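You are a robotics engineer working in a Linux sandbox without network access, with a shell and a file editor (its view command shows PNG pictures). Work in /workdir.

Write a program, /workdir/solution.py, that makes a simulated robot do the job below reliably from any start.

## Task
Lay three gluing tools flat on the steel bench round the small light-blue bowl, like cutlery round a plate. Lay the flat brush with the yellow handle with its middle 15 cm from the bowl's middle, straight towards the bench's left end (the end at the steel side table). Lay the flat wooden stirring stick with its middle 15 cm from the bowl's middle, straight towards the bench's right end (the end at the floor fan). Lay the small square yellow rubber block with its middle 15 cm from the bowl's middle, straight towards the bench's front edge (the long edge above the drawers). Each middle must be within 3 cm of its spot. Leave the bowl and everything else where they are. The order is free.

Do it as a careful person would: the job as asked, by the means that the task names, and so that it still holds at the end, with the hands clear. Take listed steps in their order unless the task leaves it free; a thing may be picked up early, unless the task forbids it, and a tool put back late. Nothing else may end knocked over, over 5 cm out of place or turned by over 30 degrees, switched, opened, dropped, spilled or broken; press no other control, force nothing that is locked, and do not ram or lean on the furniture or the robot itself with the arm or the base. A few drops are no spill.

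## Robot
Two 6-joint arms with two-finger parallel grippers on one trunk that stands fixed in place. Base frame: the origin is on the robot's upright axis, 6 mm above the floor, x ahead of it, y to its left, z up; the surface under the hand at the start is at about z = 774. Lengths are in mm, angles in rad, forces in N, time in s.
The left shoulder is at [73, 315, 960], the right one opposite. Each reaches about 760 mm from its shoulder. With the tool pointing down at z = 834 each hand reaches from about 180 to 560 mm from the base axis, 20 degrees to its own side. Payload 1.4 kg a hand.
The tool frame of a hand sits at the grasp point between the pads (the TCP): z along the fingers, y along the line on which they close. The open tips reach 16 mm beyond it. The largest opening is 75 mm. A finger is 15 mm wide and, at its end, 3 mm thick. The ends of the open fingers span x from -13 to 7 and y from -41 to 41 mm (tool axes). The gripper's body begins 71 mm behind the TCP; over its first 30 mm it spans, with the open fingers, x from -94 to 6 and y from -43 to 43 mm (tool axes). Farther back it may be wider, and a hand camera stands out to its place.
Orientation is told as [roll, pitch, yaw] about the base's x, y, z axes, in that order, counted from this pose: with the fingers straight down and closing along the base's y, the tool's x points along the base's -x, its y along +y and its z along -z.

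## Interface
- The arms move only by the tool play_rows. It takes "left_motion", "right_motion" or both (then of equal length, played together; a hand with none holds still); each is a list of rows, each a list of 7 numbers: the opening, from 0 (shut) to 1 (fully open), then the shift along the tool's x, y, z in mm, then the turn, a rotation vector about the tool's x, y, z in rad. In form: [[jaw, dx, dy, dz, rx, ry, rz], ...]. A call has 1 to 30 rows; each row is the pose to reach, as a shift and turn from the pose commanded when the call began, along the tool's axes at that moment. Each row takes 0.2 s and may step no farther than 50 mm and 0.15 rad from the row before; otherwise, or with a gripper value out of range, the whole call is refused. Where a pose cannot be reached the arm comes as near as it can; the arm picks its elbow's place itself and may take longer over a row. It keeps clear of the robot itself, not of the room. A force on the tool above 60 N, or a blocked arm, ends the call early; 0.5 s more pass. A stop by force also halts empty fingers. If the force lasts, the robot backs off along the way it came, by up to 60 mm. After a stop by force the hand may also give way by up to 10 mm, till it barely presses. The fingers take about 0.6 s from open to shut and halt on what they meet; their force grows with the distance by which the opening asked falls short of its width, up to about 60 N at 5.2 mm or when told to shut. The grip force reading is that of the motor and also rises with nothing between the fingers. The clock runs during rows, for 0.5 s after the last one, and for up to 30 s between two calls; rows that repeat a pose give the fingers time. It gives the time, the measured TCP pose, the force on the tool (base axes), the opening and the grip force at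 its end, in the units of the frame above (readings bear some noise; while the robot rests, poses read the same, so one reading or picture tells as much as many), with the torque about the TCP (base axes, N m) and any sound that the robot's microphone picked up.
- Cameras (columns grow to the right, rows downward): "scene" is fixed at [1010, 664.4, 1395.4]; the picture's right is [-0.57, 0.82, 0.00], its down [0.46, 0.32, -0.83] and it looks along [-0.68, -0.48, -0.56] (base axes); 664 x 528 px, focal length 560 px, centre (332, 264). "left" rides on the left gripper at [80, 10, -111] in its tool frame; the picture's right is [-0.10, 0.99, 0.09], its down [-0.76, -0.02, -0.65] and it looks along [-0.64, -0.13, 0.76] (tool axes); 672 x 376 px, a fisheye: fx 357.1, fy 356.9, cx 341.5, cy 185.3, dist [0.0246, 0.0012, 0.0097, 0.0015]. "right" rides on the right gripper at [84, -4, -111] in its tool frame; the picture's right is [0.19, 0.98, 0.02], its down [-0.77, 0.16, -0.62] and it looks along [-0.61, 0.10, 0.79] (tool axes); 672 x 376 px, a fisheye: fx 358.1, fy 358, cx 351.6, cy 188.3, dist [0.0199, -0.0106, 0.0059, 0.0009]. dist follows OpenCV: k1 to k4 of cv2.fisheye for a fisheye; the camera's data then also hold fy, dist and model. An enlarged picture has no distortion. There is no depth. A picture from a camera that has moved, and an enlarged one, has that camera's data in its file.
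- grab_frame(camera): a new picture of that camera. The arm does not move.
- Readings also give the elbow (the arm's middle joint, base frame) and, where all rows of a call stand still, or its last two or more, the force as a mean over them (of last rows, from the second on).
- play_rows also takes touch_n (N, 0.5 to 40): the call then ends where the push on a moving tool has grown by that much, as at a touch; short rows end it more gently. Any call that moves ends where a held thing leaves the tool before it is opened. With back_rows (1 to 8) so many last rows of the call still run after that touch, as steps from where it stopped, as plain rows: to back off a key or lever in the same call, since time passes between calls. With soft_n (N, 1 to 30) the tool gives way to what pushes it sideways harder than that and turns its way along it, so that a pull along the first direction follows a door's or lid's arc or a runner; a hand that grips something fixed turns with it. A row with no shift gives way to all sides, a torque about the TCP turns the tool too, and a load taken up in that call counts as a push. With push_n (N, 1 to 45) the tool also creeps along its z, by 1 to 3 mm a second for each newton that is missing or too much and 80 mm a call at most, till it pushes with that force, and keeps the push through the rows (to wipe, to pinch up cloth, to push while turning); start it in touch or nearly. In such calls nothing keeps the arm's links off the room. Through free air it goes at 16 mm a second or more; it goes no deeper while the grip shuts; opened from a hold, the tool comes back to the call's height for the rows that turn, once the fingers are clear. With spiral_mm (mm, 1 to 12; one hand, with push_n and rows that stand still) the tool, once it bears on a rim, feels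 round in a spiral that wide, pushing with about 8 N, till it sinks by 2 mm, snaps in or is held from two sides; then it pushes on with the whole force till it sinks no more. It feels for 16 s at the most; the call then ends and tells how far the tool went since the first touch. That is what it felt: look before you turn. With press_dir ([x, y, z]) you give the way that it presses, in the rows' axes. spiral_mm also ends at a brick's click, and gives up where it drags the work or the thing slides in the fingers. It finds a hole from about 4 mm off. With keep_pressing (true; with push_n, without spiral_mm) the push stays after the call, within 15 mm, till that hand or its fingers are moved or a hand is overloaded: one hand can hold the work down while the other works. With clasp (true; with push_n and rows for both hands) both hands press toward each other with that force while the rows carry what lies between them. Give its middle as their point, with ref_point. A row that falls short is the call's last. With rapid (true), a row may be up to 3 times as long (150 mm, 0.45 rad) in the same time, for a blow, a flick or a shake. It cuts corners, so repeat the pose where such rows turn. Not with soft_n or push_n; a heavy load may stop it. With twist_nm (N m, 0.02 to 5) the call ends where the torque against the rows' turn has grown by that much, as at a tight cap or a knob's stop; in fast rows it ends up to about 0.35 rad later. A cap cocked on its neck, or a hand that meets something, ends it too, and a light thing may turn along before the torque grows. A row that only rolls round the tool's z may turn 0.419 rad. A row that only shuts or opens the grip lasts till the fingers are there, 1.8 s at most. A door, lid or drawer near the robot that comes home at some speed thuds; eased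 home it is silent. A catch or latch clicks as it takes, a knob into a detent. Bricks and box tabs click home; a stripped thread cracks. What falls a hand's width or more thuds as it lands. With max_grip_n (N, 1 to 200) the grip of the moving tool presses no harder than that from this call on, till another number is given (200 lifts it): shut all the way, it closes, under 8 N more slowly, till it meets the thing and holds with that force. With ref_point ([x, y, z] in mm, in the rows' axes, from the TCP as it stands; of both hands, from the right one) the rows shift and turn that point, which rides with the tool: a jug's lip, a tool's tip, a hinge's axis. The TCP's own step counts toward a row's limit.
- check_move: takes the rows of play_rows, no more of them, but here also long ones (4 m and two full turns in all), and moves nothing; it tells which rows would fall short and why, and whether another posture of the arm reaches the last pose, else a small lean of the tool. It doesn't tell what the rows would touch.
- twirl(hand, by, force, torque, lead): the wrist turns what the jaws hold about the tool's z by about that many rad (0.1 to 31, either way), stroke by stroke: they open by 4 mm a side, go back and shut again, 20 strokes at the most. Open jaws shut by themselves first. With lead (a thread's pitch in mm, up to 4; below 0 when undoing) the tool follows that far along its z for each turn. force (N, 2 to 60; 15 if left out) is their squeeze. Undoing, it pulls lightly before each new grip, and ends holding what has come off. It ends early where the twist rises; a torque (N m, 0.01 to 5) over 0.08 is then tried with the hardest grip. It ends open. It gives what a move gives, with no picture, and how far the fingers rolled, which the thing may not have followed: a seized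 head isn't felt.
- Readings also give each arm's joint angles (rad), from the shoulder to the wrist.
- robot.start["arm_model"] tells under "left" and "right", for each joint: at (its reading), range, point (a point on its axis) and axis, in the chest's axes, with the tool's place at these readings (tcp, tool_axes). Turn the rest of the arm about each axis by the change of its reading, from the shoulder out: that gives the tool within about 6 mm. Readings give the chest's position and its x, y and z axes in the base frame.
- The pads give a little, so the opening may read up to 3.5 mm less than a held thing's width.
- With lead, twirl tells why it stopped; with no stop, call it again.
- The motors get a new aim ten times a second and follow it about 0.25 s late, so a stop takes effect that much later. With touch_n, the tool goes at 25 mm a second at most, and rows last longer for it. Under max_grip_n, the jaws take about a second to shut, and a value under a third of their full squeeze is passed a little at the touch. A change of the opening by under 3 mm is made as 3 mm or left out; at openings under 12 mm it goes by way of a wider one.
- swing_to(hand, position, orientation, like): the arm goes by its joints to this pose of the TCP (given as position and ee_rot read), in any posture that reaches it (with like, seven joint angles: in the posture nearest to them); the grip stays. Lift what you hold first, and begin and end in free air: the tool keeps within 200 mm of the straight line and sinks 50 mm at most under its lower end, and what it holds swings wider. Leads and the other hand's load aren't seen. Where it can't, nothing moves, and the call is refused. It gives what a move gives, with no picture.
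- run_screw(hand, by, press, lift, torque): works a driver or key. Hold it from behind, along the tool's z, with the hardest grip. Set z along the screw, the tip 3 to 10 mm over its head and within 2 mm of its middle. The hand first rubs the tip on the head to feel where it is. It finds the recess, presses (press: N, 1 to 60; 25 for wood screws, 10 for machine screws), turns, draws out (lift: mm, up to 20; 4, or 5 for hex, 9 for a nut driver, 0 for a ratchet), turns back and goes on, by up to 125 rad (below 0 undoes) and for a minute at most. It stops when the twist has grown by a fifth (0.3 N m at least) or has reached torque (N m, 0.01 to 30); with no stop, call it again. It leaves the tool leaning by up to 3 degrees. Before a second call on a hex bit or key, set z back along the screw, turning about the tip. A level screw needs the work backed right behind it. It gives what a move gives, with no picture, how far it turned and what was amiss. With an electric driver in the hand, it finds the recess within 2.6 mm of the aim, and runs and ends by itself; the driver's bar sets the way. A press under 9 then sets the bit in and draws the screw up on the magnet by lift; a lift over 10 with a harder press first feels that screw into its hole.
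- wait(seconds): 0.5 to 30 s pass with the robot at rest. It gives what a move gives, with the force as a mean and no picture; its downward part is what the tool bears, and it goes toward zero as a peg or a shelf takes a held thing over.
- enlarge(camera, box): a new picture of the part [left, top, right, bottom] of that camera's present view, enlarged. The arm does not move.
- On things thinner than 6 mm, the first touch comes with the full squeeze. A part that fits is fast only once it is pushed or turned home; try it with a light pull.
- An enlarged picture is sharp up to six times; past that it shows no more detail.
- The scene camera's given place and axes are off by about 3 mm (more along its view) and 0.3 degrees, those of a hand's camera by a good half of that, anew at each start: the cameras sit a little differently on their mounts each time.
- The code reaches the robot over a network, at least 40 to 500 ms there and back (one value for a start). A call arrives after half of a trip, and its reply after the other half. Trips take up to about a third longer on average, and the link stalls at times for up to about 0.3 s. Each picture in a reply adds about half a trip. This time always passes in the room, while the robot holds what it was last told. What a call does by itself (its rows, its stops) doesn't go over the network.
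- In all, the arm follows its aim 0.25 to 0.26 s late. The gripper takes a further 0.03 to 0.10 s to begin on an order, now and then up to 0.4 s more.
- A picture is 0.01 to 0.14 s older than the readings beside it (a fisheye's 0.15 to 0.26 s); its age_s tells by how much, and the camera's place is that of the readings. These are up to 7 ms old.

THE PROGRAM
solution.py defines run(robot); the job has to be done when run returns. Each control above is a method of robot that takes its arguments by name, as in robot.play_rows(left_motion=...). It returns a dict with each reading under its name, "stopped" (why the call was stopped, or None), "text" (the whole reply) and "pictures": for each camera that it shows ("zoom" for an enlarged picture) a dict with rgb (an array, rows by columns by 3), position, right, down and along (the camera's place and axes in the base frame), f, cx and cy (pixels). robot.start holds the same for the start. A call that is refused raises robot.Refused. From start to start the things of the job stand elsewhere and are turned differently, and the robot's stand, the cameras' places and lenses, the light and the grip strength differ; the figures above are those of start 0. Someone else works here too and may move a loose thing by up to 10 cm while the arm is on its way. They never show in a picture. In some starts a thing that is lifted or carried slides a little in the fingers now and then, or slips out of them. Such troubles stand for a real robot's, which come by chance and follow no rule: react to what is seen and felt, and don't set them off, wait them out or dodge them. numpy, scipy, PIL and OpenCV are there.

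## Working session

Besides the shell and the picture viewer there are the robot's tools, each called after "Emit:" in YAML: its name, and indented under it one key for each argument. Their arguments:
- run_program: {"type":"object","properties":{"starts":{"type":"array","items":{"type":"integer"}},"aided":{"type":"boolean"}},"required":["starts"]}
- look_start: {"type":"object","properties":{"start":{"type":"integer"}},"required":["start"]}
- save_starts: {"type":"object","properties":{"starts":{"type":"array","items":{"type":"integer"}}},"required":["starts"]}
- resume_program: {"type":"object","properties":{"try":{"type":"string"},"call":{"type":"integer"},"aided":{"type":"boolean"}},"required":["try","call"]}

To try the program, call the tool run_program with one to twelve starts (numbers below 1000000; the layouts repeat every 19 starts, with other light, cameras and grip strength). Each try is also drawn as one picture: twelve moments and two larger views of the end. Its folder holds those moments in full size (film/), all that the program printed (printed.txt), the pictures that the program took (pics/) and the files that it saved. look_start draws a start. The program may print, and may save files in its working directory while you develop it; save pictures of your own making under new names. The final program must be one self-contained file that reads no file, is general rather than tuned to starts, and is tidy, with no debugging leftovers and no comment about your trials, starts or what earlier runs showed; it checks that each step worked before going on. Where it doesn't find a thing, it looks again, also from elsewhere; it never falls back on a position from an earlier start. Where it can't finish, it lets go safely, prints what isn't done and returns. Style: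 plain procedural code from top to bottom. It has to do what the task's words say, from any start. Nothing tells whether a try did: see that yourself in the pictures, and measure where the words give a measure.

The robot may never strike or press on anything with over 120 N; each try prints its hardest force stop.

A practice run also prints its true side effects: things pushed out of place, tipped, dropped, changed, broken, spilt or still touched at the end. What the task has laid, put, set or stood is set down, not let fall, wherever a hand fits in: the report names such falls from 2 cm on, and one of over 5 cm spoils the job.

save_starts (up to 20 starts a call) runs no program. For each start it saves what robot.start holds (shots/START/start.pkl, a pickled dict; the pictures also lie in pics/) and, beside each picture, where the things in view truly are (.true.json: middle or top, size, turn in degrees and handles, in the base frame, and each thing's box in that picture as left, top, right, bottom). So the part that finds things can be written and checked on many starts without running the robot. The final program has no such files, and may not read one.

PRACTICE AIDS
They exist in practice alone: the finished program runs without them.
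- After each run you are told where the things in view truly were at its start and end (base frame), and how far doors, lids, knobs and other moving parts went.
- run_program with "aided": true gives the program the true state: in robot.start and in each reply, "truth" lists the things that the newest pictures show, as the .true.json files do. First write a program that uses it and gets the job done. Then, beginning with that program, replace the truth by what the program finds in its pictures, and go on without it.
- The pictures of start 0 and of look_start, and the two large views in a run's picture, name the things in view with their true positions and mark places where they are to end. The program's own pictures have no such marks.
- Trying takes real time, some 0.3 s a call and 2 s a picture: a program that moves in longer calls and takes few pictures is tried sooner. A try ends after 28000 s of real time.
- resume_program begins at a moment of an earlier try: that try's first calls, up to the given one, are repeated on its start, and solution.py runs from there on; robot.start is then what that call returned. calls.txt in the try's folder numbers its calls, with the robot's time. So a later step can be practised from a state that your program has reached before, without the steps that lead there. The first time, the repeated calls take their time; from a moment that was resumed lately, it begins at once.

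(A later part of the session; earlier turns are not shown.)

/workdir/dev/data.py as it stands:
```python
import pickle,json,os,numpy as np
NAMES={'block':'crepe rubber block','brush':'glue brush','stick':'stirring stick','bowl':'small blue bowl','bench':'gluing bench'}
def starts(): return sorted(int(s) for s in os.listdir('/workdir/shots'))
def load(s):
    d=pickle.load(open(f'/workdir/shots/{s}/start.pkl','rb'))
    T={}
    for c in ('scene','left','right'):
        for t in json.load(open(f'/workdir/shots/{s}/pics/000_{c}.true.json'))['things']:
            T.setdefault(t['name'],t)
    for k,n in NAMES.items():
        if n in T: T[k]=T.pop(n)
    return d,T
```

View /workdir/dev/m1.png

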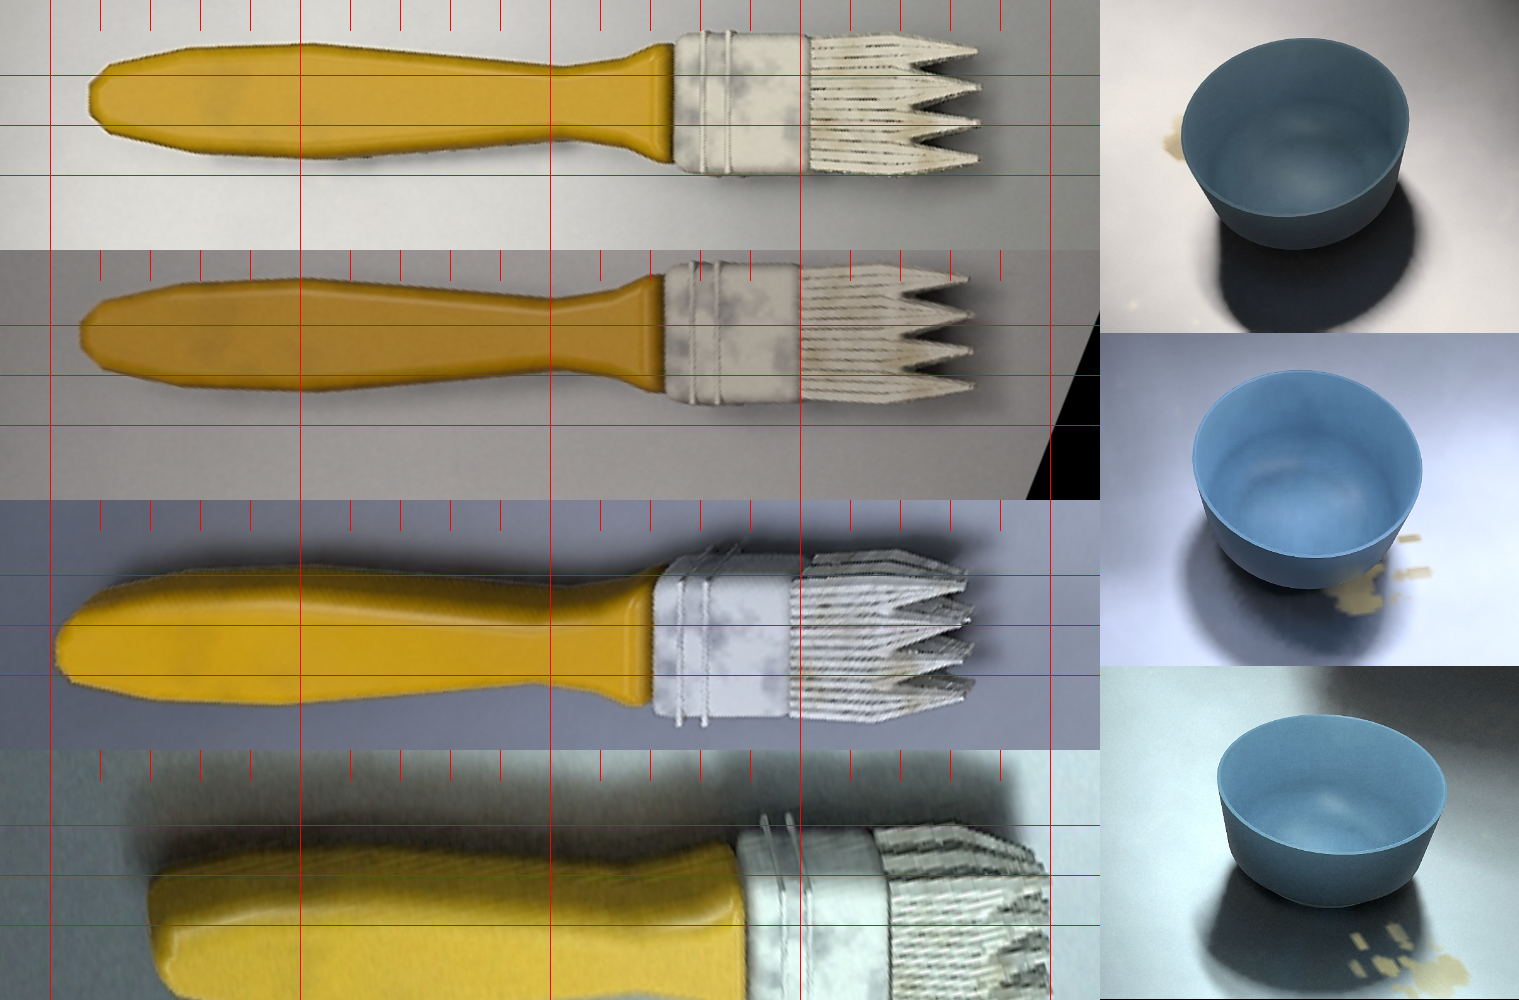

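View /workdir/runs/008_start8/pics/000_scene.png

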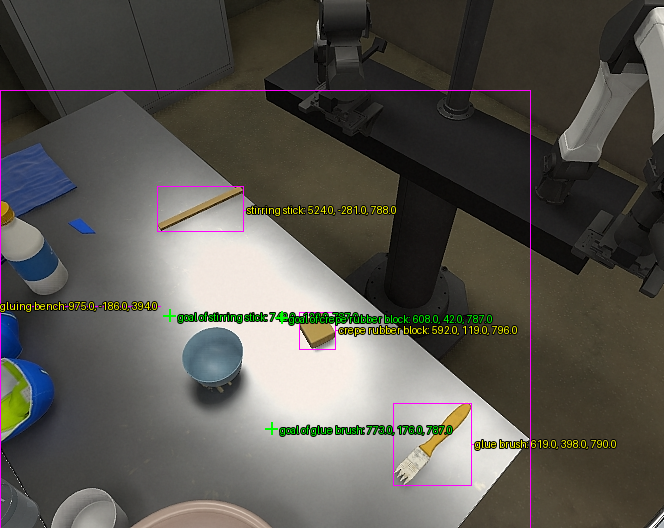

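```bash
cd /workdir/dev; cat > handerr.py <<'E'
from data import *
import itertools,sys
from scipy.spatial.transform import Rotation as Rot
from scipy.optimize import least_squares
def proj(p,P,dR=np.eye(3),dp=np.zeros(3)):
    A=np.array([p['right'],p['down'],p['along']])@dR.T
    v=(P-p['position']-dp)@A.T
    r=np.hypot(v[:,0],v[:,1]); th=np.arctan2(r,v[:,2]); k=p['dist']; td=th*(1+k[0]*th**2+k[1]*th**4+k[2]*th**6+k[3]*th**8)
    return np.c_[v[:,0]/r*td*p['f']+p['cx'],v[:,1]/r*td*p['fy']+p['cy']]
def corners(t):
    return np.array(t['centre'])+Rot.from_euler('z',t['yaw'],degrees=True).apply(np.array(list(itertools.product((-.5,.5),repeat=3)))*t['size'])
L=pickle.load(open('../runs/002_start0/log.pkl','rb'))
for tag,r in L:
    if 'left_position' in r: last=r
    for h in ('left','right'):
        if h in r.get('pictures',{}):
            p=r['pictures'][h]
            print(tag,h,last[h+'_position'],[(t['name'],t.get('box')) for t in r['truth'] if 'block' in t['name'] or 'stick' in t['name']])
            for t in r['truth']:
                if 'block' in t['name'] or 'stick' in t['name']:
                    u=proj(p,corners(t)); print('   ',u.min(0).round(),u.max(0).round())
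E
python3 handerr.py | head -30
```

```text
start left [264.1, 588.0, 956.1] [('stirring stick', None), ('crepe rubber block', None)]
    [-55. 176.] [  1. 247.]
    [101. 164.] [152. 218.]
start right [269.9, -41.5, 993.7] [('stirring stick', None), ('crepe rubber block', None)]
    [151. 111.] [171. 237.]
    [535. 189.] [577. 239.]
pic left [419.6, 272.1, 930.6] [('stirring stick', None), ('crepe rubber block', None)]
    [-195. -281.] [-129.  -46.]
    [327. -32.] [407.  50.]
pic left [418.6, 272.9, 868.3] [('stirring stick', None), ('crepe rubber block', None)]
    [-302. -284.] [-184.  -17.]
    [311.   3.] [414. 105.]
pic left [419.9, 272.3, 829.6] [('stirring stick', None), ('crepe rubber block', None)]
    [-383. -282.] [-220.    6.]
    [300.  35.] [424. 153.]
pic left [417.5, 272.4, 789.7] [('stirring stick', None), ('crepe rubber block', None)]
    [-472. -276.] [-258.   32.]
    [280.  89.] [432. 221.]
pic left [416.4, 272.0, 821.4] [('stirring stick', None), ('crepe rubber block', None)]
    [-391. -273.] [-227.   16.]
    [288.  92.] [438. 223.]
pic right [474.5, -242.6, 928.7] [('stirring stick', None), ('crepe rubber block', None)]
    [ 324. -143.] [399. 107.]
    [778.  80.] [830. 133.]
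pic right [475.2, -242.1, 868.4] [('stirring stick', None), ('crepe rubber block', None)]
    [ 314. -133.] [403. 161.]
    [802. 120.] [860. 175.]
pic right [472.3, -242.9, 827.4] [('stirring stick', None), ('crepe rubber block', None)]
    [ 307. -111.] [408. 211.]
    [817. 153.] [878. 209.]
```

```bash
cd /workdir/dev; cat > cmaps.py <<'E'
from data import *
import cv2,sys
ims=[]
for s in map(int,sys.argv[1:]):
    d,T=load(s); rgb=d['pictures']['scene']['rgb']
    L=np.log(cv2.GaussianBlur(rgb.astype('f'),(0,0),0.8)+12)
    w=L[...,0]-L[...,2]; y=(L[...,0]+L[...,1])/2-L[...,2]; c=(L[...,1]+L[...,2])/2-L[...,0]
    f=lambda m:cv2.applyColorMap(np.clip(128+m*160,0,255).astype('u1'),cv2.COLORMAP_TURBO)
    im=rgb[...,::-1].copy(); cv2.putText(im,str(s),(10,30),0,1,(0,0,255),2)
    ims.append(np.vstack([im,f(w-np.median(w[250:450,200:450]))]))
cv2.imwrite('m1.png',cv2.resize(np.hstack(ims),None,fx=.75,fy=.75,interpolation=cv2.INTER_AREA))
E
python3 cmaps.py 8 3 13 6
cat > ext.py <<'E'
from data import *
import cv2
R=[]
for s in starts():
    d,T=load(s); rgb=d['pictures']['scene']['rgb'].astype('f'); m=np.median(rgb[250:450,200:450].reshape(-1,3),0)
    nz=np.median(np.abs(rgb-cv2.GaussianBlur(rgb,(0,0),1.5))[250:450,200:450])
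    R.append((s,m.mean(),np.log(m[0]/m[2]),np.log(m[1]**2/m[0]/m[2])/2,nz))
R=np.array(R); np.set_printoptions(suppress=True,precision=2)
sel=[]
for k in range(1,5):
    o=np.argsort(R[:,k]); print(R[o[[0,1,-2,-1]]]); sel+=[int(R[i,0]) for i in o[[0,1,-2,-1]]]
ims=[]
for s in sel:
    im=load(s)[0]['pictures']['scene']['rgb'][...,::-1].copy(); cv2.putText(im,str(s),(10,30),0,1,(0,0,255),2); ims.append(cv2.resize(im,None,fx=.6,fy=.6,interpolation=cv2.INTER_AREA))
cv2.imwrite('m2.png',np.vstack([np.hstack(ims[k:k+4]) for k in range(0,16,4)]))
E
python3 ext.py
```

```text
[[    24.       67.        0.04     -0.02      0.94]
 [    16.       78.        0.04      0.02      1.02]
 [900004.      194.33      0.        0.01      0.6 ]
 [    57.      201.33     -0.1      -0.03      0.73]]
[[  13.    121.33   -0.25   -0.02    0.64]
 [  40.    104.     -0.22   -0.01    1.27]
 [  46.    112.      0.15   -0.04    0.82]
 [5003.     99.67    0.17   -0.02    0.61]]
[[    49.       88.       -0.01     -0.09      0.69]
 [900005.      144.67      0.01     -0.08      1.49]
 [     4.      108.33     -0.05      0.08      0.64]
 [  5017.      103.       -0.02      0.09      1.24]]
[[  10.    187.33   -0.04   -0.01    0.53]
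 [5018.    152.33    0.07   -0.01    0.56]
 [  28.    128.33   -0.08    0.01    1.78]
 [  54.    109.67    0.07   -0.01    1.84]]
```

View /workdir/dev/m1.png

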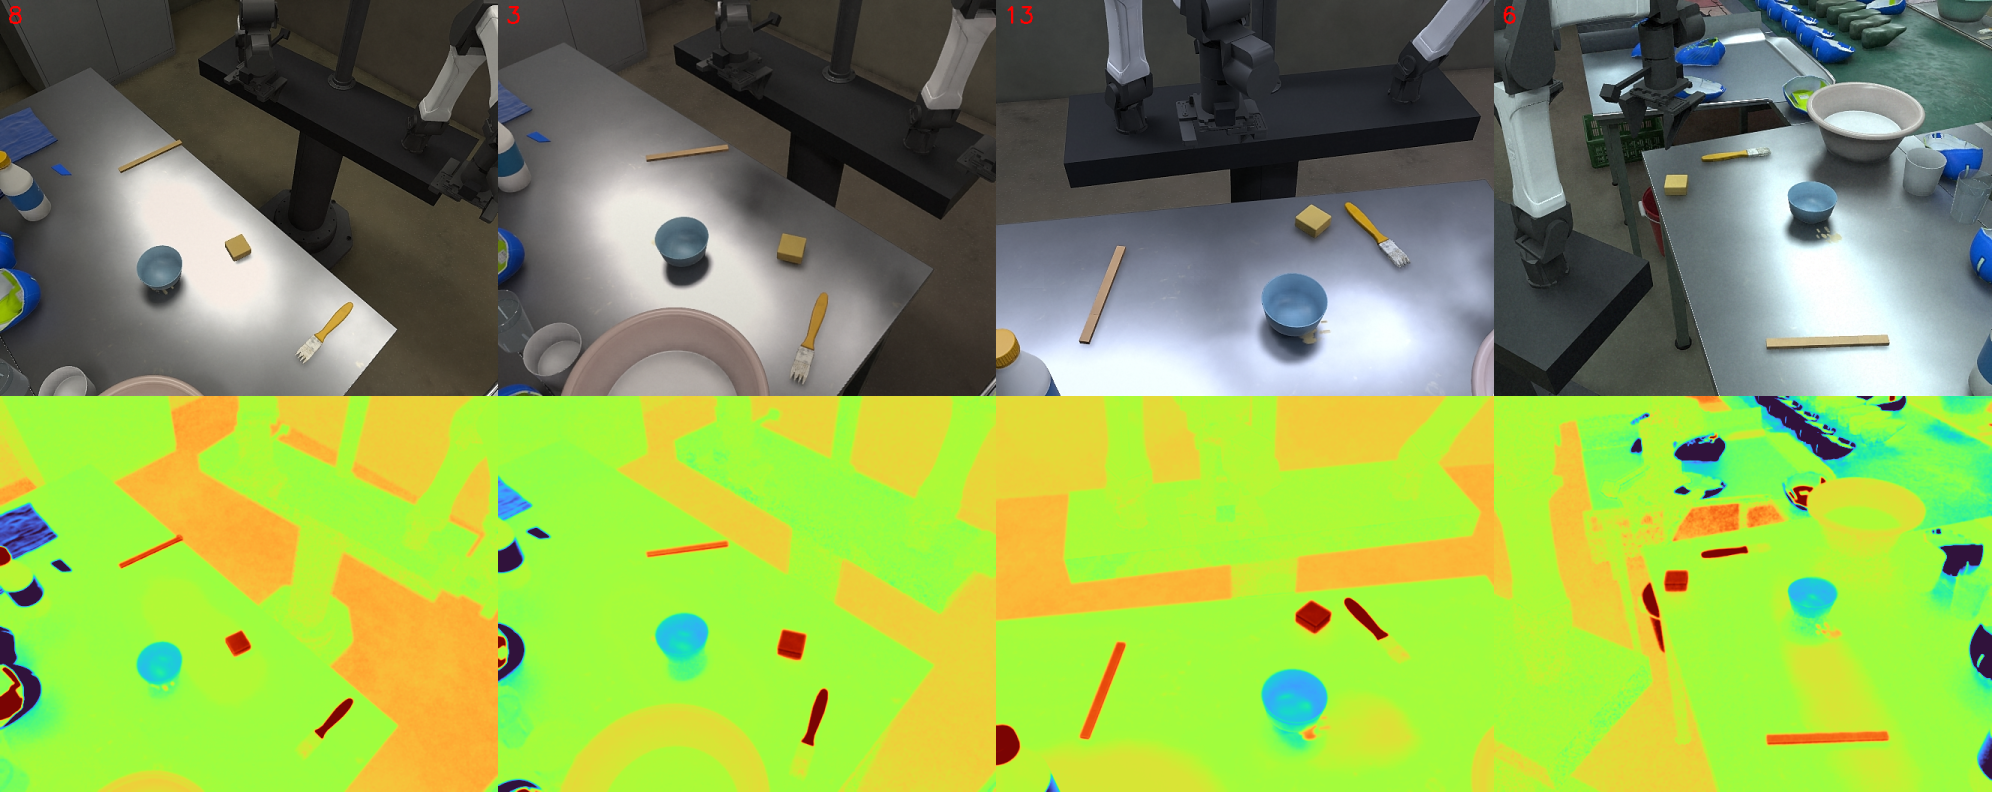

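View /workdir/dev/m2.png

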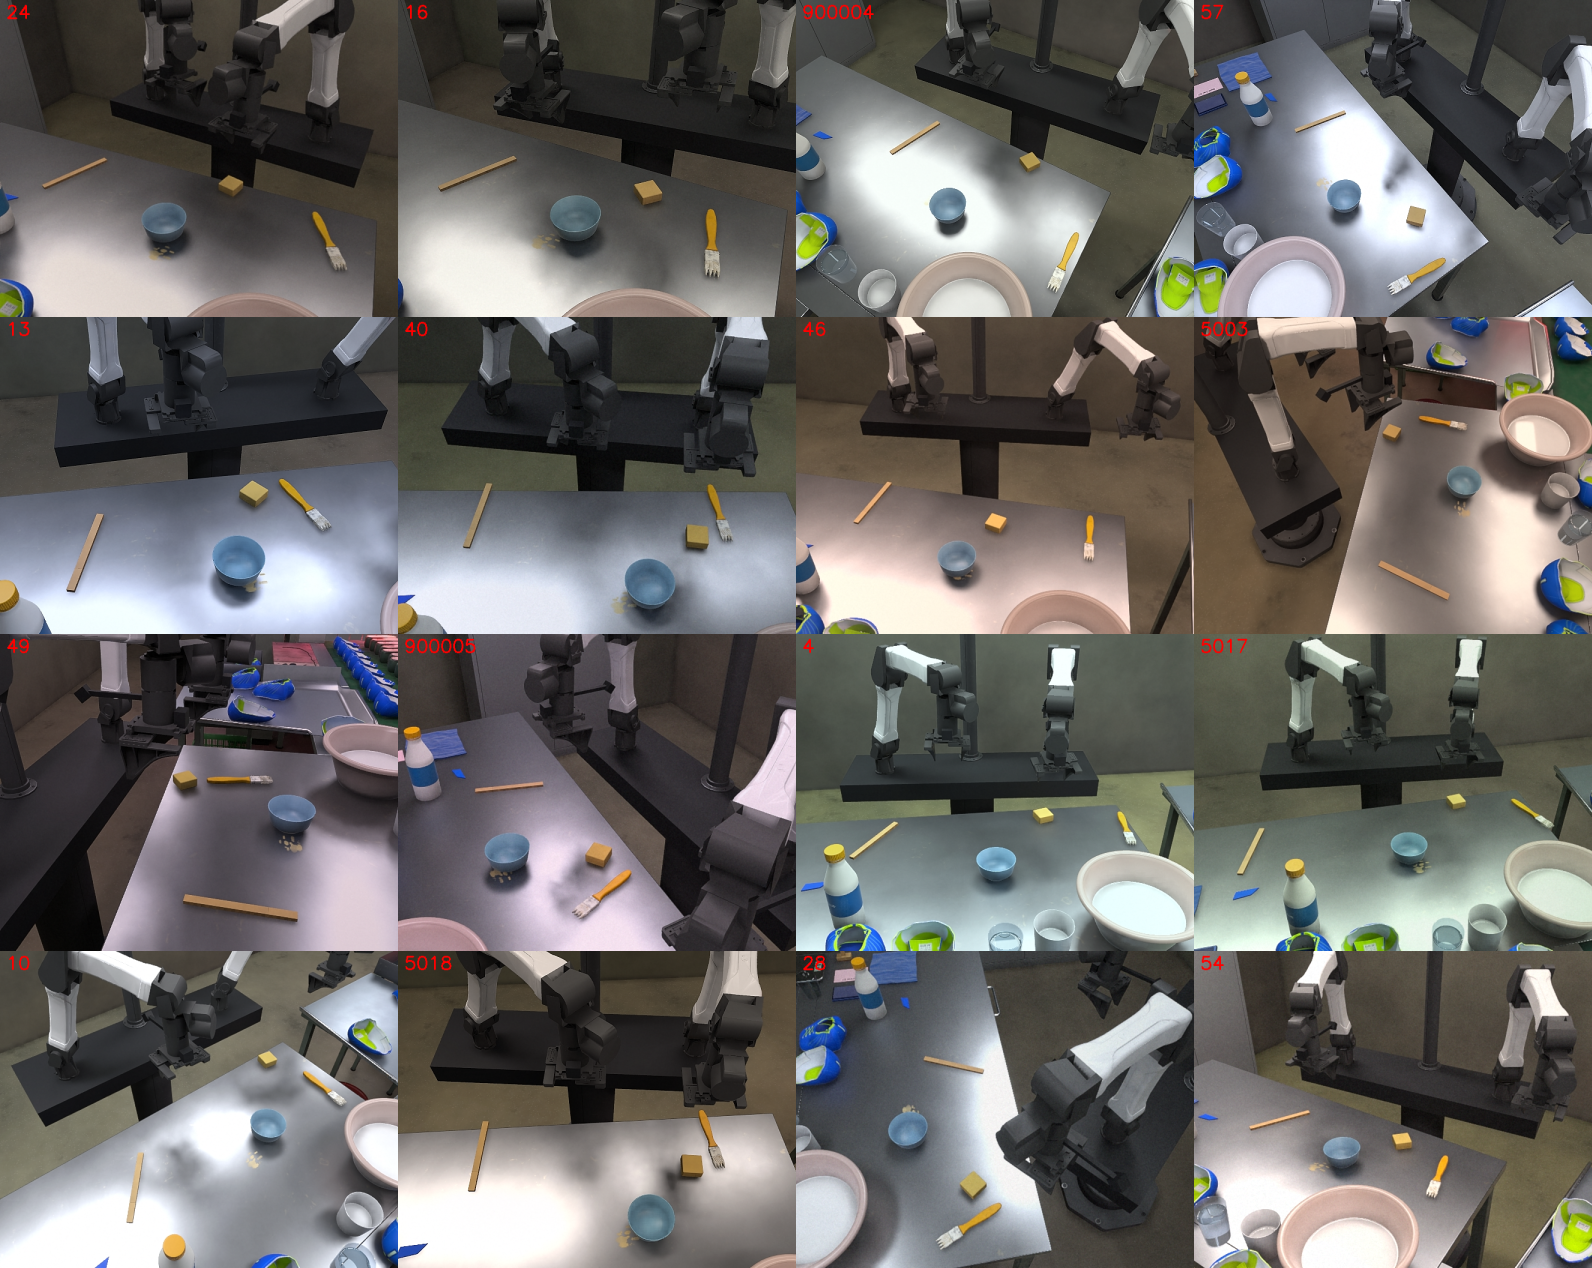

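```bash
cd /workdir/dev; cat > part_vision.py <<'E'
"""Lay a glue brush, a stirring stick and a rubber block round the blue bowl.

Lengths are in mm and angles in rad, in the robot's base frame. A "place" is
[x, y, z, yaw] of a thing: its middle, the height of its underside, and the
direction of its length (for the brush, from the handle to the bristles).
"""
import cv2
import numpy as np
from scipy.optimize import minimize
from scipy.spatial.transform import Rotation

TOOLS = ("block", "brush", "stick")
SIZE = {"block": (50, 50, 25), "brush": (177, 28, 12), "stick": (200, 16, 8), "bowl": (103, 103, 51)}
# Half the width of the brush's yellow handle along its length, from the brush's middle.
HANDLE = ((-88.5, 2.5), (-85, 6.5), (-69, 10.3), (-46, 11.5), (5, 7), (16, 9), (24, 11.8), (28, 11.8))
# Radius over height of the round things. The glue bottle's cap can look like the block.
ROUND = {"bowl": ((0, 24), (8, 36), (22, 45), (51, 51.5)), "cap": ((0, 28), (22, 28))}
# How much warmer (log of red over blue) than the steel round it each thing may look.
WARMTH = {"block": (0.3, 1.4), "brush": (0.5, 3.0), "stick": (0.2, 1.2), "bowl": (-1.0, -0.15)}
# The turn after which a thing looks the same again.
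SYMMETRY = {"block": np.pi / 2, "brush": 2 * np.pi, "stick": np.pi}


# ---------------------------------------------------------------- geometry

def heading(yaw):
    return np.array([np.cos(yaw), np.sin(yaw), 0.0])


def wrap(angle, period=2 * np.pi):
    return (angle + period / 2) % period - period / 2


def put_at(points, place):
    """Points given in a thing's own axes, in the base frame."""
    c, s = np.cos(place[3]), np.sin(place[3])
    return points @ np.array([[c, s, 0], [-s, c, 0], [0, 0, 1]]) + place[:3]


def solid(name):
    """The coloured part of a thing as convex pieces: an array [piece, corner, xyz]."""
    if name in ROUND:
        turns = np.linspace(0, 2 * np.pi, 32, endpoint=False)
        return np.array([[r * heading(a) + [0, 0, z] for z, r in ROUND[name] for a in turns]])
    length, width, height = SIZE[name]
    stations = HANDLE if name == "brush" else [(x, width / 2) for x in np.linspace(-length / 2, length / 2, 6)]
    bevel = {"block": 1.5, "brush": 2.5, "stick": 0.3}[name]
    section = ((0, bevel), (bevel, 0), (height - bevel, 0), (height, bevel))
    rings = [[(x, side * (w - inset), z) for z, inset in section for side in (-1, 1)] for x, w in stations]
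    return np.array([a + b for a, b in zip(rings, rings[1:])])


# ---------------------------------------------------------------- pictures

def camera_axes(pic):
    return np.array([pic["right"], pic["down"], pic["along"]])


def fisheye_stretch(pic, angle):
    return 1 + sum(k * angle ** (2 * i + 2) for i, k in enumerate(pic["dist"]))


def to_pixels(pic, points):
    v = (points - pic["position"]) @ camera_axes(pic).T
    if pic.get("model") == "fisheye":
        off_axis = np.hypot(v[..., :1], v[..., 1:2]) + 1e-9
        angle = np.arctan2(off_axis, v[..., 2:])
        flat = v[..., :2] / off_axis * angle * fisheye_stretch(pic, np.minimum(angle, 1.3))
    else:
        flat = v[..., :2] / np.maximum(v[..., 2:], 1.0)
    return flat * [pic["f"], pic.get("fy", pic["f"])] + [pic["cx"] - 0.5, pic["cy"] - 0.5]


def to_plane(pic, pixels, z):
    """Where the rays through these pixels meet the level plane at height z."""
    flat = (pixels - np.array([pic["cx"] - 0.5, pic["cy"] - 0.5])) / [pic["f"], pic.get("fy", pic["f"])]
    if pic.get("model") == "fisheye":
        radius = angle = np.linalg.norm(flat, axis=-1, keepdims=True) + 1e-9
        for _ in range(6):
            angle = radius / fisheye_stretch(pic, angle)
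        flat = flat / radius * np.tan(np.minimum(angle, 1.5))
    rays = flat @ camera_axes(pic)[:2] + pic["along"]
    return pic["position"] + rays * (z - pic["position"][2]) / np.minimum(rays[..., 2:], -1e-3)


def in_picture(pic, points):
    pixels = to_pixels(pic, points)
    return ((pixels >= 0) & (pixels <= np.array(pic["rgb"].shape[1::-1]) - 1)).all(axis=-1)


def log_colours(pic):
    return np.log(cv2.GaussianBlur(pic["rgb"].astype(np.float32), (0, 0), 0.8) + 12)


def colour_patches(pic, sign):
    """Patches that are warmer (sign 1) or bluer (sign -1) than what is round them.

    Each is cut out at about half of its own contrast, so neither the light nor
    the camera's colour cast matters.
    """
    colours = log_colours(pic)
    value = sign * (colours[..., 0] - colours[..., 2])
    patches = []
    for level in np.percentile(value, 25) + np.arange(0.05, 1.4, 0.05):
        above = cv2.morphologyEx((value > level).astype(np.uint8), cv2.MORPH_OPEN, np.ones((3, 3), np.uint8))
        _, labels, stats, _ = cv2.connectedComponentsWithStats(above, connectivity=4)
        for label, (x, y, w, h, area) in enumerate(stats):
            if label == 0 or not 80 < area < 0.4 * value.size:
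                continue
            pad = 10 + max(w, h) // 2
            left, top = max(0, x - pad), max(0, y - pad)
            window = np.s_[top:y + h + pad, left:x + w + pad]
            mask = labels[window] == label
            distance = cv2.distanceTransform((~mask).astype(np.uint8), cv2.DIST_L2, 3)
            inner = np.median(colours[window][mask], axis=0)
            outer = np.median(colours[window][(distance > 3) & (distance < 8)], axis=0)
            high, low = sign * (inner[0] - inner[2]), sign * (outer[0] - outer[2])
            cut = (level - low) / max(high - low, 1e-3)
            if high - low > 0.15 and 0.25 < cut < 0.85:
                patches.append({"mask": mask, "corner": np.array([left, top]), "cut": cut, "tint": inner - outer,
                                "pixels": np.argwhere(mask)[:, ::-1] + [left, top]})
    distinct = []
    for patch in sorted(patches, key=lambda p: abs(p["cut"] - 0.45)):
        patch["box"] = np.r_[patch["pixels"].min(axis=0), patch["pixels"].max(axis=0)]
        if all(np.abs(patch["box"] - other["box"]).max() > 4 for other in distinct):
            distinct.append(patch)
    return distinct


def has_colour(patch, name):
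    red, green, blue = patch["tint"]
    low, high = WARMTH[name]
    return low < red - blue < high and 0.1 < (green - blue) / (red - blue) < (0.65 if name == "bowl" else 1.0)


def overlap(pic, patch, pieces):
    """Intersection over union of a patch and the outline of convex pieces."""
    rows, columns = patch["mask"].shape
    fine = max(1, min(4, 400 // max(rows, columns)))
    canvas = np.zeros((rows * fine, columns * fine), np.uint8)
    pixels = (to_pixels(pic, pieces) - patch["corner"] + 0.5) * fine - 0.5
    for corners in np.round(np.clip(pixels, -4000, 4000) * 16).astype(np.int32):
        cv2.fillConvexPoly(canvas, cv2.convexHull(corners), 255, shift=4)
    drawn = cv2.resize(canvas, (columns, rows), interpolation=cv2.INTER_AREA)
    shared = drawn[patch["mask"]].sum() / 255
    return shared / (drawn.sum() / 255 + len(patch["pixels"]) - shared)


def climb(score, first, steps):
    """The parameters near the first guess that score best, and that score."""
    simplex = np.vstack([first, first + steps])
    best = minimize(lambda p: -score(p), first, method="Nelder-Mead",
                    options={"initial_simplex": simplex, "xatol": 0.2, "fatol": 5e-4, "maxfev": 250})
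    return best.x, -best.fun


def first_guesses(pic, patch, name, z):
    """Places from which to fit a thing to a patch; none if the patch's size is far off."""
    length, width, height = SIZE[name]
    points = to_plane(pic, patch["pixels"], z + height / 2)[:, :2]
    middle, sides, turn = cv2.minAreaRect(points.astype(np.float32))
    yaw = np.radians(turn) + (np.pi / 2 if sides[1] > sides[0] else 0)
    coloured = np.ptp(solid(name)[..., 0])
    if not (0.45 * coloured < max(sides) < 1.4 * coloured + 3 * height and 0.4 * width < min(sides) < 1.5 * width + 2 * height):
        return []
    if name == "block":
        return [np.r_[middle, z, a] for a in np.arange(6) * np.pi / 12]
    if name == "brush":
        shift = (HANDLE[0][0] + HANDLE[-1][0]) / 2
        return [np.r_[middle - shift * heading(a)[:2], z, a] for a in (yaw, yaw + np.pi)]
    return [np.r_[middle, z, yaw]]


def fit_on_bench(pic, patch, name, guess, give):
    """The place of a thing that fits a patch best, and how well. Its size may be off by the share give."""
    pieces = solid(name)

    def score(p):
        size = 1 + np.clip(p[3], -give, give)
        return overlap(pic, patch, put_at(pieces * size, np.array([p[0], p[1], guess[2], p[2]])))

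    p, fit = climb(score, np.r_[guess[:2], guess[3], 0], np.diag([4, 4, 0.08, 0.03]))
    return np.array([p[0], p[1], guess[2], p[2]]), fit


def find_on_bench(pic, patches, name, z, allowed):
    """All places where a thing may lie, as (fit, place, patch), the best first."""
    found = []
    for patch in patches:
        guesses = [g for g in first_guesses(pic, patch, name, z) if allowed(g)] if has_colour(patch, name) else []
        guesses.sort(key=lambda g: -overlap(pic, patch, put_at(solid(name), g)))
        for guess in guesses[:2]:
            place, fit = fit_on_bench(pic, patch, name, guess, 0.06)
            found.append((fit, place, patch))
    distinct = []
    for entry in sorted(found, key=lambda f: -f[0]):
        if all(np.linalg.norm(entry[1][:2] - other[1][:2]) > 30 and entry[2] is not other[2] for other in distinct):
            distinct.append(entry)
    return distinct


def find_front_edge(pic, bowl):
    """The bench's edge between the robot and the bowl.

    Gives the direction from that edge to the bench's back, the edge's distance
    from the base's origin along it, and how many mm of clear edge were seen.
    """
    colours = log_colours(pic)
    features = np.dstack([colours.mean(axis=2), colours[..., 2] - colours[..., 0]])
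    step = 3.0
    depth, side = np.meshgrid(np.arange(-600, -150, step), np.arange(-700, 700, 2 * step), indexing="ij")
    grid = np.dstack([depth, side, np.zeros_like(depth)])

    def best_line(yaw):
        points = put_at(grid, np.r_[bowl[:3], yaw])
        view = cv2.remap(features, to_pixels(pic, points).astype(np.float32), None, cv2.INTER_LINEAR)
        valid = in_picture(pic, points) & (points @ heading(yaw) > 120)
        change = np.clip((view[4:] - view[:-4]) / [0.3, 0.1], -1, 1).mean(axis=2) * (valid[4:] & valid[:-4])
        sharp = np.clip((view[3:-1] - view[1:-3]) / [0.3, 0.1], -1, 1).mean(axis=2) * (valid[4:] & valid[:-4])
        lengths = (change + sharp).sum(axis=1) * step
        row = int(np.argmax(lengths))
        return yaw, points[row + 2, 0] @ heading(yaw), lengths[row]

    rough = max((best_line(yaw) for yaw in np.radians(np.arange(-75, 75.1, 1))), key=lambda line: line[2])
    return max((best_line(rough[0] + turn) for turn in np.radians(np.arange(-1.5, 1.6, 0.1))), key=lambda line: line[2])
E
cat > tvis.py <<'E'
from data import *
from part_vision import *
import sys,time
from multiprocessing import Pool
cv2.setNumThreads(1)
BOWL={}
def one(s):
    d,T=load(s); pic=d['pictures']['scene']; z=T['bench']['foot_top_z'][1]; t0=time.time()
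    P={1:colour_patches(pic,1),-1:colour_patches(pic,-1)}; out={'s':s}
    for n in ('bowl',)+TOOLS:
        F=find_on_bench(pic,P[-1 if n=='bowl' else 1],n,z,lambda g:np.hypot(*g[:2])<1100)
        if not F: out[n]=None; continue
        f,p,pa=F[0]; r,g,b=pa['tint']
        e=np.linalg.norm(p[:2]-T[n]['centre'][:2]) if n in T else -1
        ey=np.degrees(wrap(p[3]-np.radians(T[n]['yaw']),SYMMETRY[n])) if n!='bowl' and n in T else 0
        out[n]=(f,e,ey,r-b,(g-b)/(r-b),F[1][0] if len(F)>1 else 0)
        if n=='bowl':
            y,dd,L=find_front_edge(pic,p); a=np.radians(T['bench']['yaw']+90)
            out['edge']=(np.degrees(y-a),dd-(np.array(T['bench']['centre'])@heading(a)-535),L)
    out['t']=time.time()-t0
    return out
if __name__=='__main__':
    R=Pool(2).map(one,[int(a) for a in sys.argv[1:]] or starts())
    np.set_printoptions(suppress=True,precision=2,linewidth=150)
    for n in ('bowl',)+TOOLS+('edge',):
        A=np.array([r[n] for r in R if r.get(n)]); S=[r['s'] for r in R if r.get(n)]
        print(n,'missing',[r['s'] for r in R if not r.get(n)]); print(' min',A.min(0),[S[i] for i in A.argmin(0)]); print(' med',np.median(A,0)); print(' max',A.max(0),[S[i] for i in A.argmax(0)])
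        for s,a in zip(S,A):
            if (n=='edge' and abs(a[0])>1.5) or (n!='edge' and (a[1]>22 or abs(a[2])>8 or a[0]<.8 or a[0]-a[5]<.04)): print('   ',s,a)
    print('t',max(r['t'] for r in R))
E
time python3 tvis.py
```

```text
bowl missing []
 min [ 0.83 -1.    0.   -0.43  0.22  0.  ] [48, 7, 0, 9, 44, 0]
 med [ 0.96  4.09  0.   -0.35  0.33  0.  ]
 max [ 0.98 20.06  0.   -0.3   0.43  0.89] [38, 54, 0, 16, 43, 10]
block missing []
 min [  0.35   1.13 -33.6    0.31   0.13   0.  ] [7, 900008, 26, 26, 7, 0]
 med [0.95 5.56 0.23 0.63 0.78 0.38]
 max [  0.98 626.08  38.08   1.     0.87   0.93] [2, 5004, 5004, 5004, 900002, 900005]
    7 [  0.35 261.48  25.73   0.73   0.13   0.3 ]
    11 [0.94 4.77 1.44 0.46 0.75 0.91]
    15 [ 0.93  2.83 -0.72  0.65  0.77  0.91]
    26 [  0.64 356.75 -33.6    0.31   0.17   0.34]
    34 [0.93 6.75 0.44 0.64 0.81 0.91]
    53 [0.94 4.7  0.95 0.69 0.84 0.91]
    5004 [  0.86 626.08  38.08   1.     0.8    0.28]
    900005 [0.96 2.01 1.84 0.78 0.77 0.93]
brush missing []
 min [ 0.82  0.02 -2.01  0.59  0.68  0.  ] [900013, 5005, 900015, 22, 51, 12]
 med [0.92 6.53 0.13 1.26 0.81 0.41]
 max [ 0.95 24.09  2.5   1.89  0.89  0.8 ] [5019, 58, 1, 900012, 900014, 5002]
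    54 [ 0.87 23.56  0.25  1.62  0.83  0.51]
    58 [ 0.92 24.09  0.83  1.06  0.84  0.4 ]
    5002 [ 0.84 10.11  0.37  1.1   0.79  0.8 ]
stick missing [59, 900019]
 min [ 0.55  0.44 -0.83  0.25  0.56  0.  ] [900007, 48, 53, 5016, 33, 0]
 med [0.93 5.56 0.04 0.46 0.66 0.  ]
 max [  0.99 684.58  41.97   0.95   0.81   0.75] [5003, 900007, 900007, 900007, 900007, 900017]
    900007 [  0.55 684.58  41.97   0.95   0.81   0.  ]
edge missing []
 min [ -1.1  -17.64 269.09] [5014, 54, 5014]
 med [ -0.2    3.89 694.52]
 max [   0.8    19.51 1079.92] [33, 46, 8]
t 1.6220271587371826
real	1m13.205s
user	2m16.485s
sys	0m0.782s
```

```bash
cd /workdir/dev; cat > crops.py <<'E'
from data import *
from part_vision import *
import sys
ims=[]
for a in sys.argv[1:]:
    s,n=a.split(':'); d,T=load(int(s)); pic=d['pictures']['scene']
    u=to_pixels(pic,np.array(T[n]['centre']))
    L=log_colours(pic); w=L[...,0]-L[...,2]; w=cv2.applyColorMap(np.clip(128+(w-np.median(w))*120,0,255).astype('u1'),cv2.COLORMAP_TURBO)
    c=lambda im:cv2.resize(cv2.getRectSubPix(im,(130,130),tuple(map(float,u))),None,fx=2,fy=2)
    im=c(pic['rgb'][...,::-1].copy()); cv2.putText(im,a,(3,15),0,.5,(0,0,255),1)
    ims.append(np.vstack([im,c(w)]))
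cv2.imwrite('m1.png',np.hstack(ims))
E
python3 crops.py 7:block 26:block 59:stick 900019:stick 900007:stick 48:bowl 900013:brush
```

```text
(no output)
```

View /workdir/dev/m1.png

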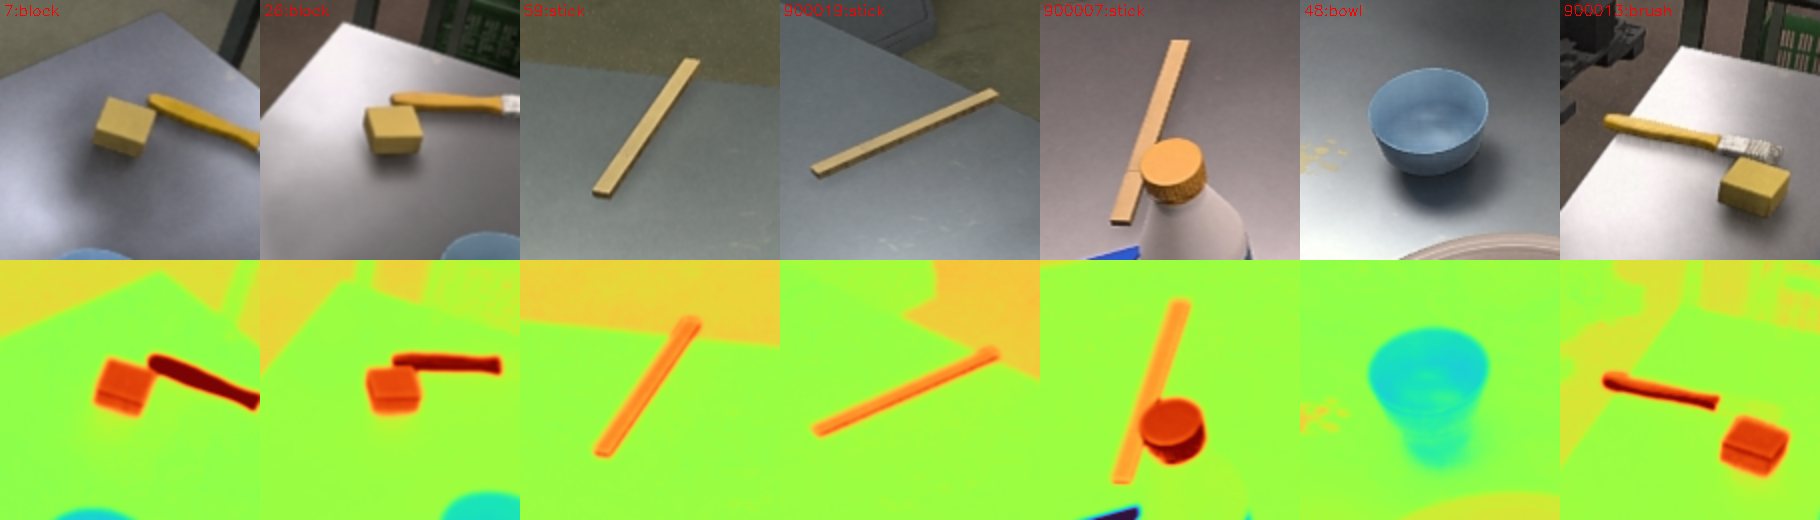

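```bash
cd /workdir/dev; python3 - <<'E'
s=open('part_vision.py').read()
a=s.index('def colour_patches'); b=s.index('def has_colour')
s=s[:a]+'''def patches_above(colours, sign, level, hidden):
    """The patches whose warmth times sign is above level, where that is about half of their own contrast."""
    value = sign * (colours[..., 0] - colours[..., 2])
    above = cv2.morphologyEx(((value > level) & ~hidden).astype(np.uint8), cv2.MORPH_OPEN, np.ones((3, 3), np.uint8))
    _, labels, stats, _ = cv2.connectedComponentsWithStats(above, connectivity=4)
    patches = []
    for label, (x, y, w, h, area) in enumerate(stats):
        if label == 0 or not 80 < area < 0.4 * value.size:
            continue
        pad = 10 + max(w, h) // 2
        left, top = max(0, x - pad), max(0, y - pad)
        window = np.s_[top:y + h + pad, left:x + w + pad]
        mask = labels[window] == label
        distance = cv2.distanceTransform((~mask).astype(np.uint8), cv2.DIST_L2, 3)
        ring = (distance > 3) & (distance < 8) & ~hidden[window]
        if not ring.any():
            continue
        inner, outer = np.median(colours[window][mask], axis=0), np.median(colours[window][ring], axis=0)
        high, low = sign * (inner[0] - inner[2]), sign * (outer[0] - outer[2])
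        cut = (level - low) / max(high - low, 1e-3)
        if high - low > 0.15 and 0.25 < cut < 0.85:
            patches.append({"mask": mask, "hidden": hidden[window], "corner": np.array([left, top]),
                            "pixels": np.argwhere(mask)[:, ::-1] + [left, top], "box": np.array([x, y, x + w, y + h]),
                            "cut": cut, "tint": inner - outer})
    return patches


def colour_patches(pic, sign, off_bench=None):
    """Patches that are warmer (sign 1) or bluer (sign -1) than what is round them.

    Only contrasts count, so neither the light nor the camera's colour cast
    matters. Things that touch a more vivid one or the floor in the picture come
    apart when those are hidden in turn.
    """
    colours = log_colours(pic)
    value = sign * (colours[..., 0] - colours[..., 2])
    grey = np.percentile(value, 25)
    nothing = np.zeros(value.shape, bool)
    passes = [(1.5, nothing)] + ([] if off_bench is None else [(0.5, off_bench)])
    for ceiling in (0.7, 0.9, 1.1, 1.3) if sign > 0 else (0.8,):
        vivid = cv2.dilate((value > grey + ceiling).astype(np.uint8), np.ones((7, 7), np.uint8)) > 0
        passes.append((0.6 * ceiling, vivid))
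    patches = [patch for top, hidden in passes for level in np.arange(0.05, top, 0.05)
               for patch in patches_above(colours, sign, grey + level, hidden)]
    distinct = []
    for patch in sorted(patches, key=lambda p: abs(p["cut"] - 0.45) + 0.1 * p["hidden"].any()):
        if all(np.abs(patch["box"] - other["box"]).max() > 3 or abs(len(patch["pixels"]) / len(other["pixels"]) - 1) > 0.25
               for other in distinct):
            distinct.append(patch)
    return distinct


'''+s[b:]
s=s.replace('''    shared = drawn[patch["mask"]].sum() / 255
    return shared / (drawn.sum() / 255 + len(patch["pixels"]) - shared)''','''    shared = drawn[patch["mask"]].sum() / 255
    expected = (drawn.sum() - 0.8 * drawn[patch["hidden"]].sum()) / 255
    return shared / (expected + len(patch["pixels"]) - shared)''')
s=s.replace('''        return overlap(pic, patch, put_at(pieces * size, np.array([p[0], p[1], guess[2], p[2]])))''','''        place = np.array([p[0], p[1], guess[2], p[2]])
        return overlap(pic, patch, put_at(pieces * (1 + p[3]), place)) - 0.02 * (p[3] / give) ** 2''').replace('''        size = 1 + np.clip(p[3], -give, give)
''','')
s=s.replace('''def find_on_bench''','''def rim_contrast(pic, colours, place, size):
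    """How sharply the picture changes across the rim of a bowl at this place, from 0 to 1."""
    height, radius = ROUND["bowl"][-1]
    rim = to_pixels(pic, place[:3] + size * np.array([radius * heading(a) + [0, 0, height] for a in np.arange(60) * np.pi / 30]))
    along = np.roll(rim, 1, axis=0) - np.roll(rim, -1, axis=0)
    across = along[:, ::-1] * [1, -1] / np.linalg.norm(along, axis=1, keepdims=True)
    sides = cv2.remap(colours, np.float32([rim + 1.2 * across, rim - 1.2 * across]), None, cv2.INTER_LINEAR,
                      borderMode=cv2.BORDER_REPLICATE)
    return np.tanh(np.linalg.norm(sides[0] - sides[1], axis=1) / 0.3).mean()


def fit_rim(pic, place):
    """The bowl's place by the edge of its rim, which its mirror image in the steel doesn't blur."""
    colours = log_colours(pic)

    def score(p):
        return rim_contrast(pic, colours, np.r_[p[:2], place[2]], 1 + p[2]) - 0.02 * (p[2] / 0.06) ** 2

    shifts = np.arange(-12, 13, 3)
    first = max((np.array([place[0] + dx, place[1] + dy, 0]) for dx in shifts for dy in shifts), key=score)
    p, contrast = climb(score, first, np.diag([2, 2, 0.02]))
    return np.r_[p[:2], place[2:]], contrast


def find_on_bench''')
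open('part_vision.py','w').write(s)
E
cat > tvis2.py <<'E'
from data import *
from part_vision import *
import sys,time
from multiprocessing import Pool
cv2.setNumThreads(1)
BOWL={7:[None],8:[757.2,26.5]}
def one(s):
    d,T=load(s); pic=d['pictures']['scene']; z=T['bench']['foot_top_z'][1]; t0=time.time()
    if 'bowl' not in T and s%19 not in (7,8): T['bowl']=load(s%19)[1]['bowl']
    if s%19==8: T['bowl']={'centre':[757.2,26.5,0]}
    a=np.radians(T['bench']['yaw']+90); d0=np.array(T['bench']['centre'])@heading(a)-535
    px=np.dstack(np.meshgrid(np.arange(664),np.arange(528)))
    off=to_plane(pic,px,z)@heading(a)<d0+20
    P={1:colour_patches(pic,1,off),-1:colour_patches(pic,-1)}; out=[]
    for n in ('bowl',)+TOOLS:
        F=find_on_bench(pic,P[-1 if n=='bowl' else 1],n,z,lambda g:np.hypot(*g[:2])<1100)
        for i,(f,p,pa) in enumerate(F):
            if f<0.6: continue
            r,g,b=pa['tint']; x=0;y=0
            if n=='bowl': p2,x=fit_rim(pic,p); y=np.linalg.norm(p2[:2]-p[:2]); p=p2
            if n=='block': x=f-fit_on_bench(pic,pa,'cap',p,0.5)[1]
            e=np.linalg.norm(p[:2]-T[n]['centre'][:2]) if n in T else (0 if i==0 else 99)
            if n!='bowl': y=np.degrees(wrap(p[3]-np.radians(T[n]['yaw']),SYMMETRY[n]))
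            out.append((n,s,[f,e,r-b,(g-b)/(r-b),x,y,p[:3]@heading(a)-d0,time.time()-t0]))
    return out
if __name__=='__main__':
    SS=[int(a) for a in sys.argv[1:]] or starts()
    R=sum(Pool(2).map(one,SS),[])
    np.set_printoptions(suppress=True,precision=2,linewidth=150)
    for n in ('bowl',)+TOOLS:
        G=[r for r in R if r[0]==n and r[2][1]<28]; B=[r for r in R if r[0]==n and r[2][1]>=28]
        A=np.array([r[2] for r in G]); S=[r[1] for r in G]
        print(n,'missing',set(SS)-set(S)); print(' min',A.min(0),[S[i] for i in A.argmin(0)]); print(' med',np.median(A,0)); print(' max',A.max(0),[S[i] for i in A.argmax(0)])
        for r in sorted(B,key=lambda r:-r[2][0]-(r[2][4]*3 if n=='block' else r[2][4]*.3))[:7]: print('    false',r[1],np.array(r[2]))
E
time python3 tvis2.py
```

```text
bowl missing set()
 min [  0.83   0.    -0.43   0.22   0.67   0.22 246.63   0.64] [48, 7, 9, 44, 46, 5018, 54, 16]
 med [  0.96   4.91  -0.35   0.33   0.88   1.87 292.25   0.82]
 max [  0.98  13.03  -0.3    0.43   0.99   6.17 322.9    1.16] [5018, 900013, 16, 43, 5001, 54, 23, 45]
    false 10 [  0.88 418.03  -0.16   0.4    0.57   8.37 668.53   0.89]
    false 58 [  0.88 468.2   -0.17   0.61   0.43   8.15 697.19   0.95]
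    false 56 [  0.83 368.3   -0.15   0.37   0.41  10.28 633.98   0.8 ]
    false 5007 [  0.77 400.11  -0.2    0.46   0.52  22.35 652.13   0.91]
    false 57 [  0.8  657.28  -0.18   0.6    0.38   8.8  -15.82   0.84]
    false 3 [  0.71 479.03  -0.94   0.31   0.54  30.64 436.63   0.77]
    false 5017 [  0.76 328.9   -0.18   0.28   0.37  13.75 595.06   0.91]
block missing set()
 min [ 0.91  1.2   0.33  0.64  0.02 -5.6  21.37  0.69] [21, 900008, 1, 1, 26, 4, 5002, 5010]
 med [ 0.95  5.44  0.63  0.78  0.08  0.26 79.61  0.94]
 max [  0.98  21.78   0.86   0.87   0.12   9.36 166.63   1.39] [6, 58, 35, 900002, 5010, 21, 22, 45]
    false 900005 [  0.94 814.38   0.36   0.35   0.04 -39.29 475.15   0.87]
    false 11 [  0.94 629.     0.63   0.81   0.01  13.12 254.61   1.15]
    false 13 [  0.95 595.66   0.66   0.74   0.    15.63 272.94   1.16]
    false 40 [  0.91 667.11   0.83   0.75  -0.01  -0.99 349.75   0.97]
    false 34 [   0.91 1035.3     1.01    0.72   -0.02   18.57  406.73    1.03]
    false 15 [   0.91 1009.32    1.17    0.77   -0.03   10.99  352.83    1.01]
    false 11 [  0.66 637.21   0.77   0.71   0.05 -26.2  318.95   1.16]
brush missing set()
 min [ 0.82  0.09  0.59  0.68  0.   -1.89 57.65  0.79] [900015, 5005, 22, 51, 0, 900015, 59, 5010]
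 med [  0.91   6.41   1.26   0.81   0.     0.14 171.12   1.07]
 max [  0.94  23.95   1.89   0.89   0.     2.63 281.09   1.6 ] [41, 58, 900012, 900014, 0, 1, 22, 58]
    false 5002 [  0.83 672.84   2.65   0.82   0.    66.71 549.91   1.07]
    false 5 [  0.83  58.39   0.77   0.74   0.   179.12  67.37   1.33]
    false 900013 [  0.81  56.79   0.85   0.8    0.   179.09  20.77   1.53]
    false 44 [   0.8    52.26    1.3     0.82    0.   -179.99  173.44    1.4 ]
    false 21 [   0.79   61.02    0.85    0.78    0.   -178.81   14.4     1.45]
    false 11 [  0.78 624.29   0.63   0.81   0.   -13.29 311.47   1.4 ]
    false 1 [   0.78   57.57    0.82    0.73    0.   -179.9    98.02    1.12]
stick missing set()
 min [ 0.62  0.48  0.25  0.56  0.   -0.73 52.41  0.8 ] [7, 48, 5016, 33, 0, 44, 5004, 5010]
 med [  0.93   6.23   0.46   0.66   0.    -0.03 156.88   1.11]
 max [  0.98  26.14   0.6    0.74   0.     1.27 218.57   1.62] [5003, 7, 5008, 900011, 0, 7, 30, 58]
    false 53 [  0.87 889.21   0.27   0.63   0.    18.71 147.03   1.4 ]
    false 900017 [   0.77 1360.88    0.28    0.53    0.     10.88 -609.85    1.12]
    false 12 [   0.72 1311.41    0.23    0.71    0.     -1.85 -651.47    1.1 ]
    false 5006 [   0.69  499.63    0.26    0.63    0.    -47.05 -323.27    1.02]
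    false 16 [  0.67 714.39   0.21   0.51   0.    31.75 161.52   0.88]
    false 900007 [  0.64  45.17   0.44   0.68   0.     0.26 135.91   1.52]
    false 49 [   0.63 1228.1     0.23    0.48    0.    -77.38 -128.52    1.35]
real	0m59.616s
user	1m50.170s
sys	0m0.954s
```

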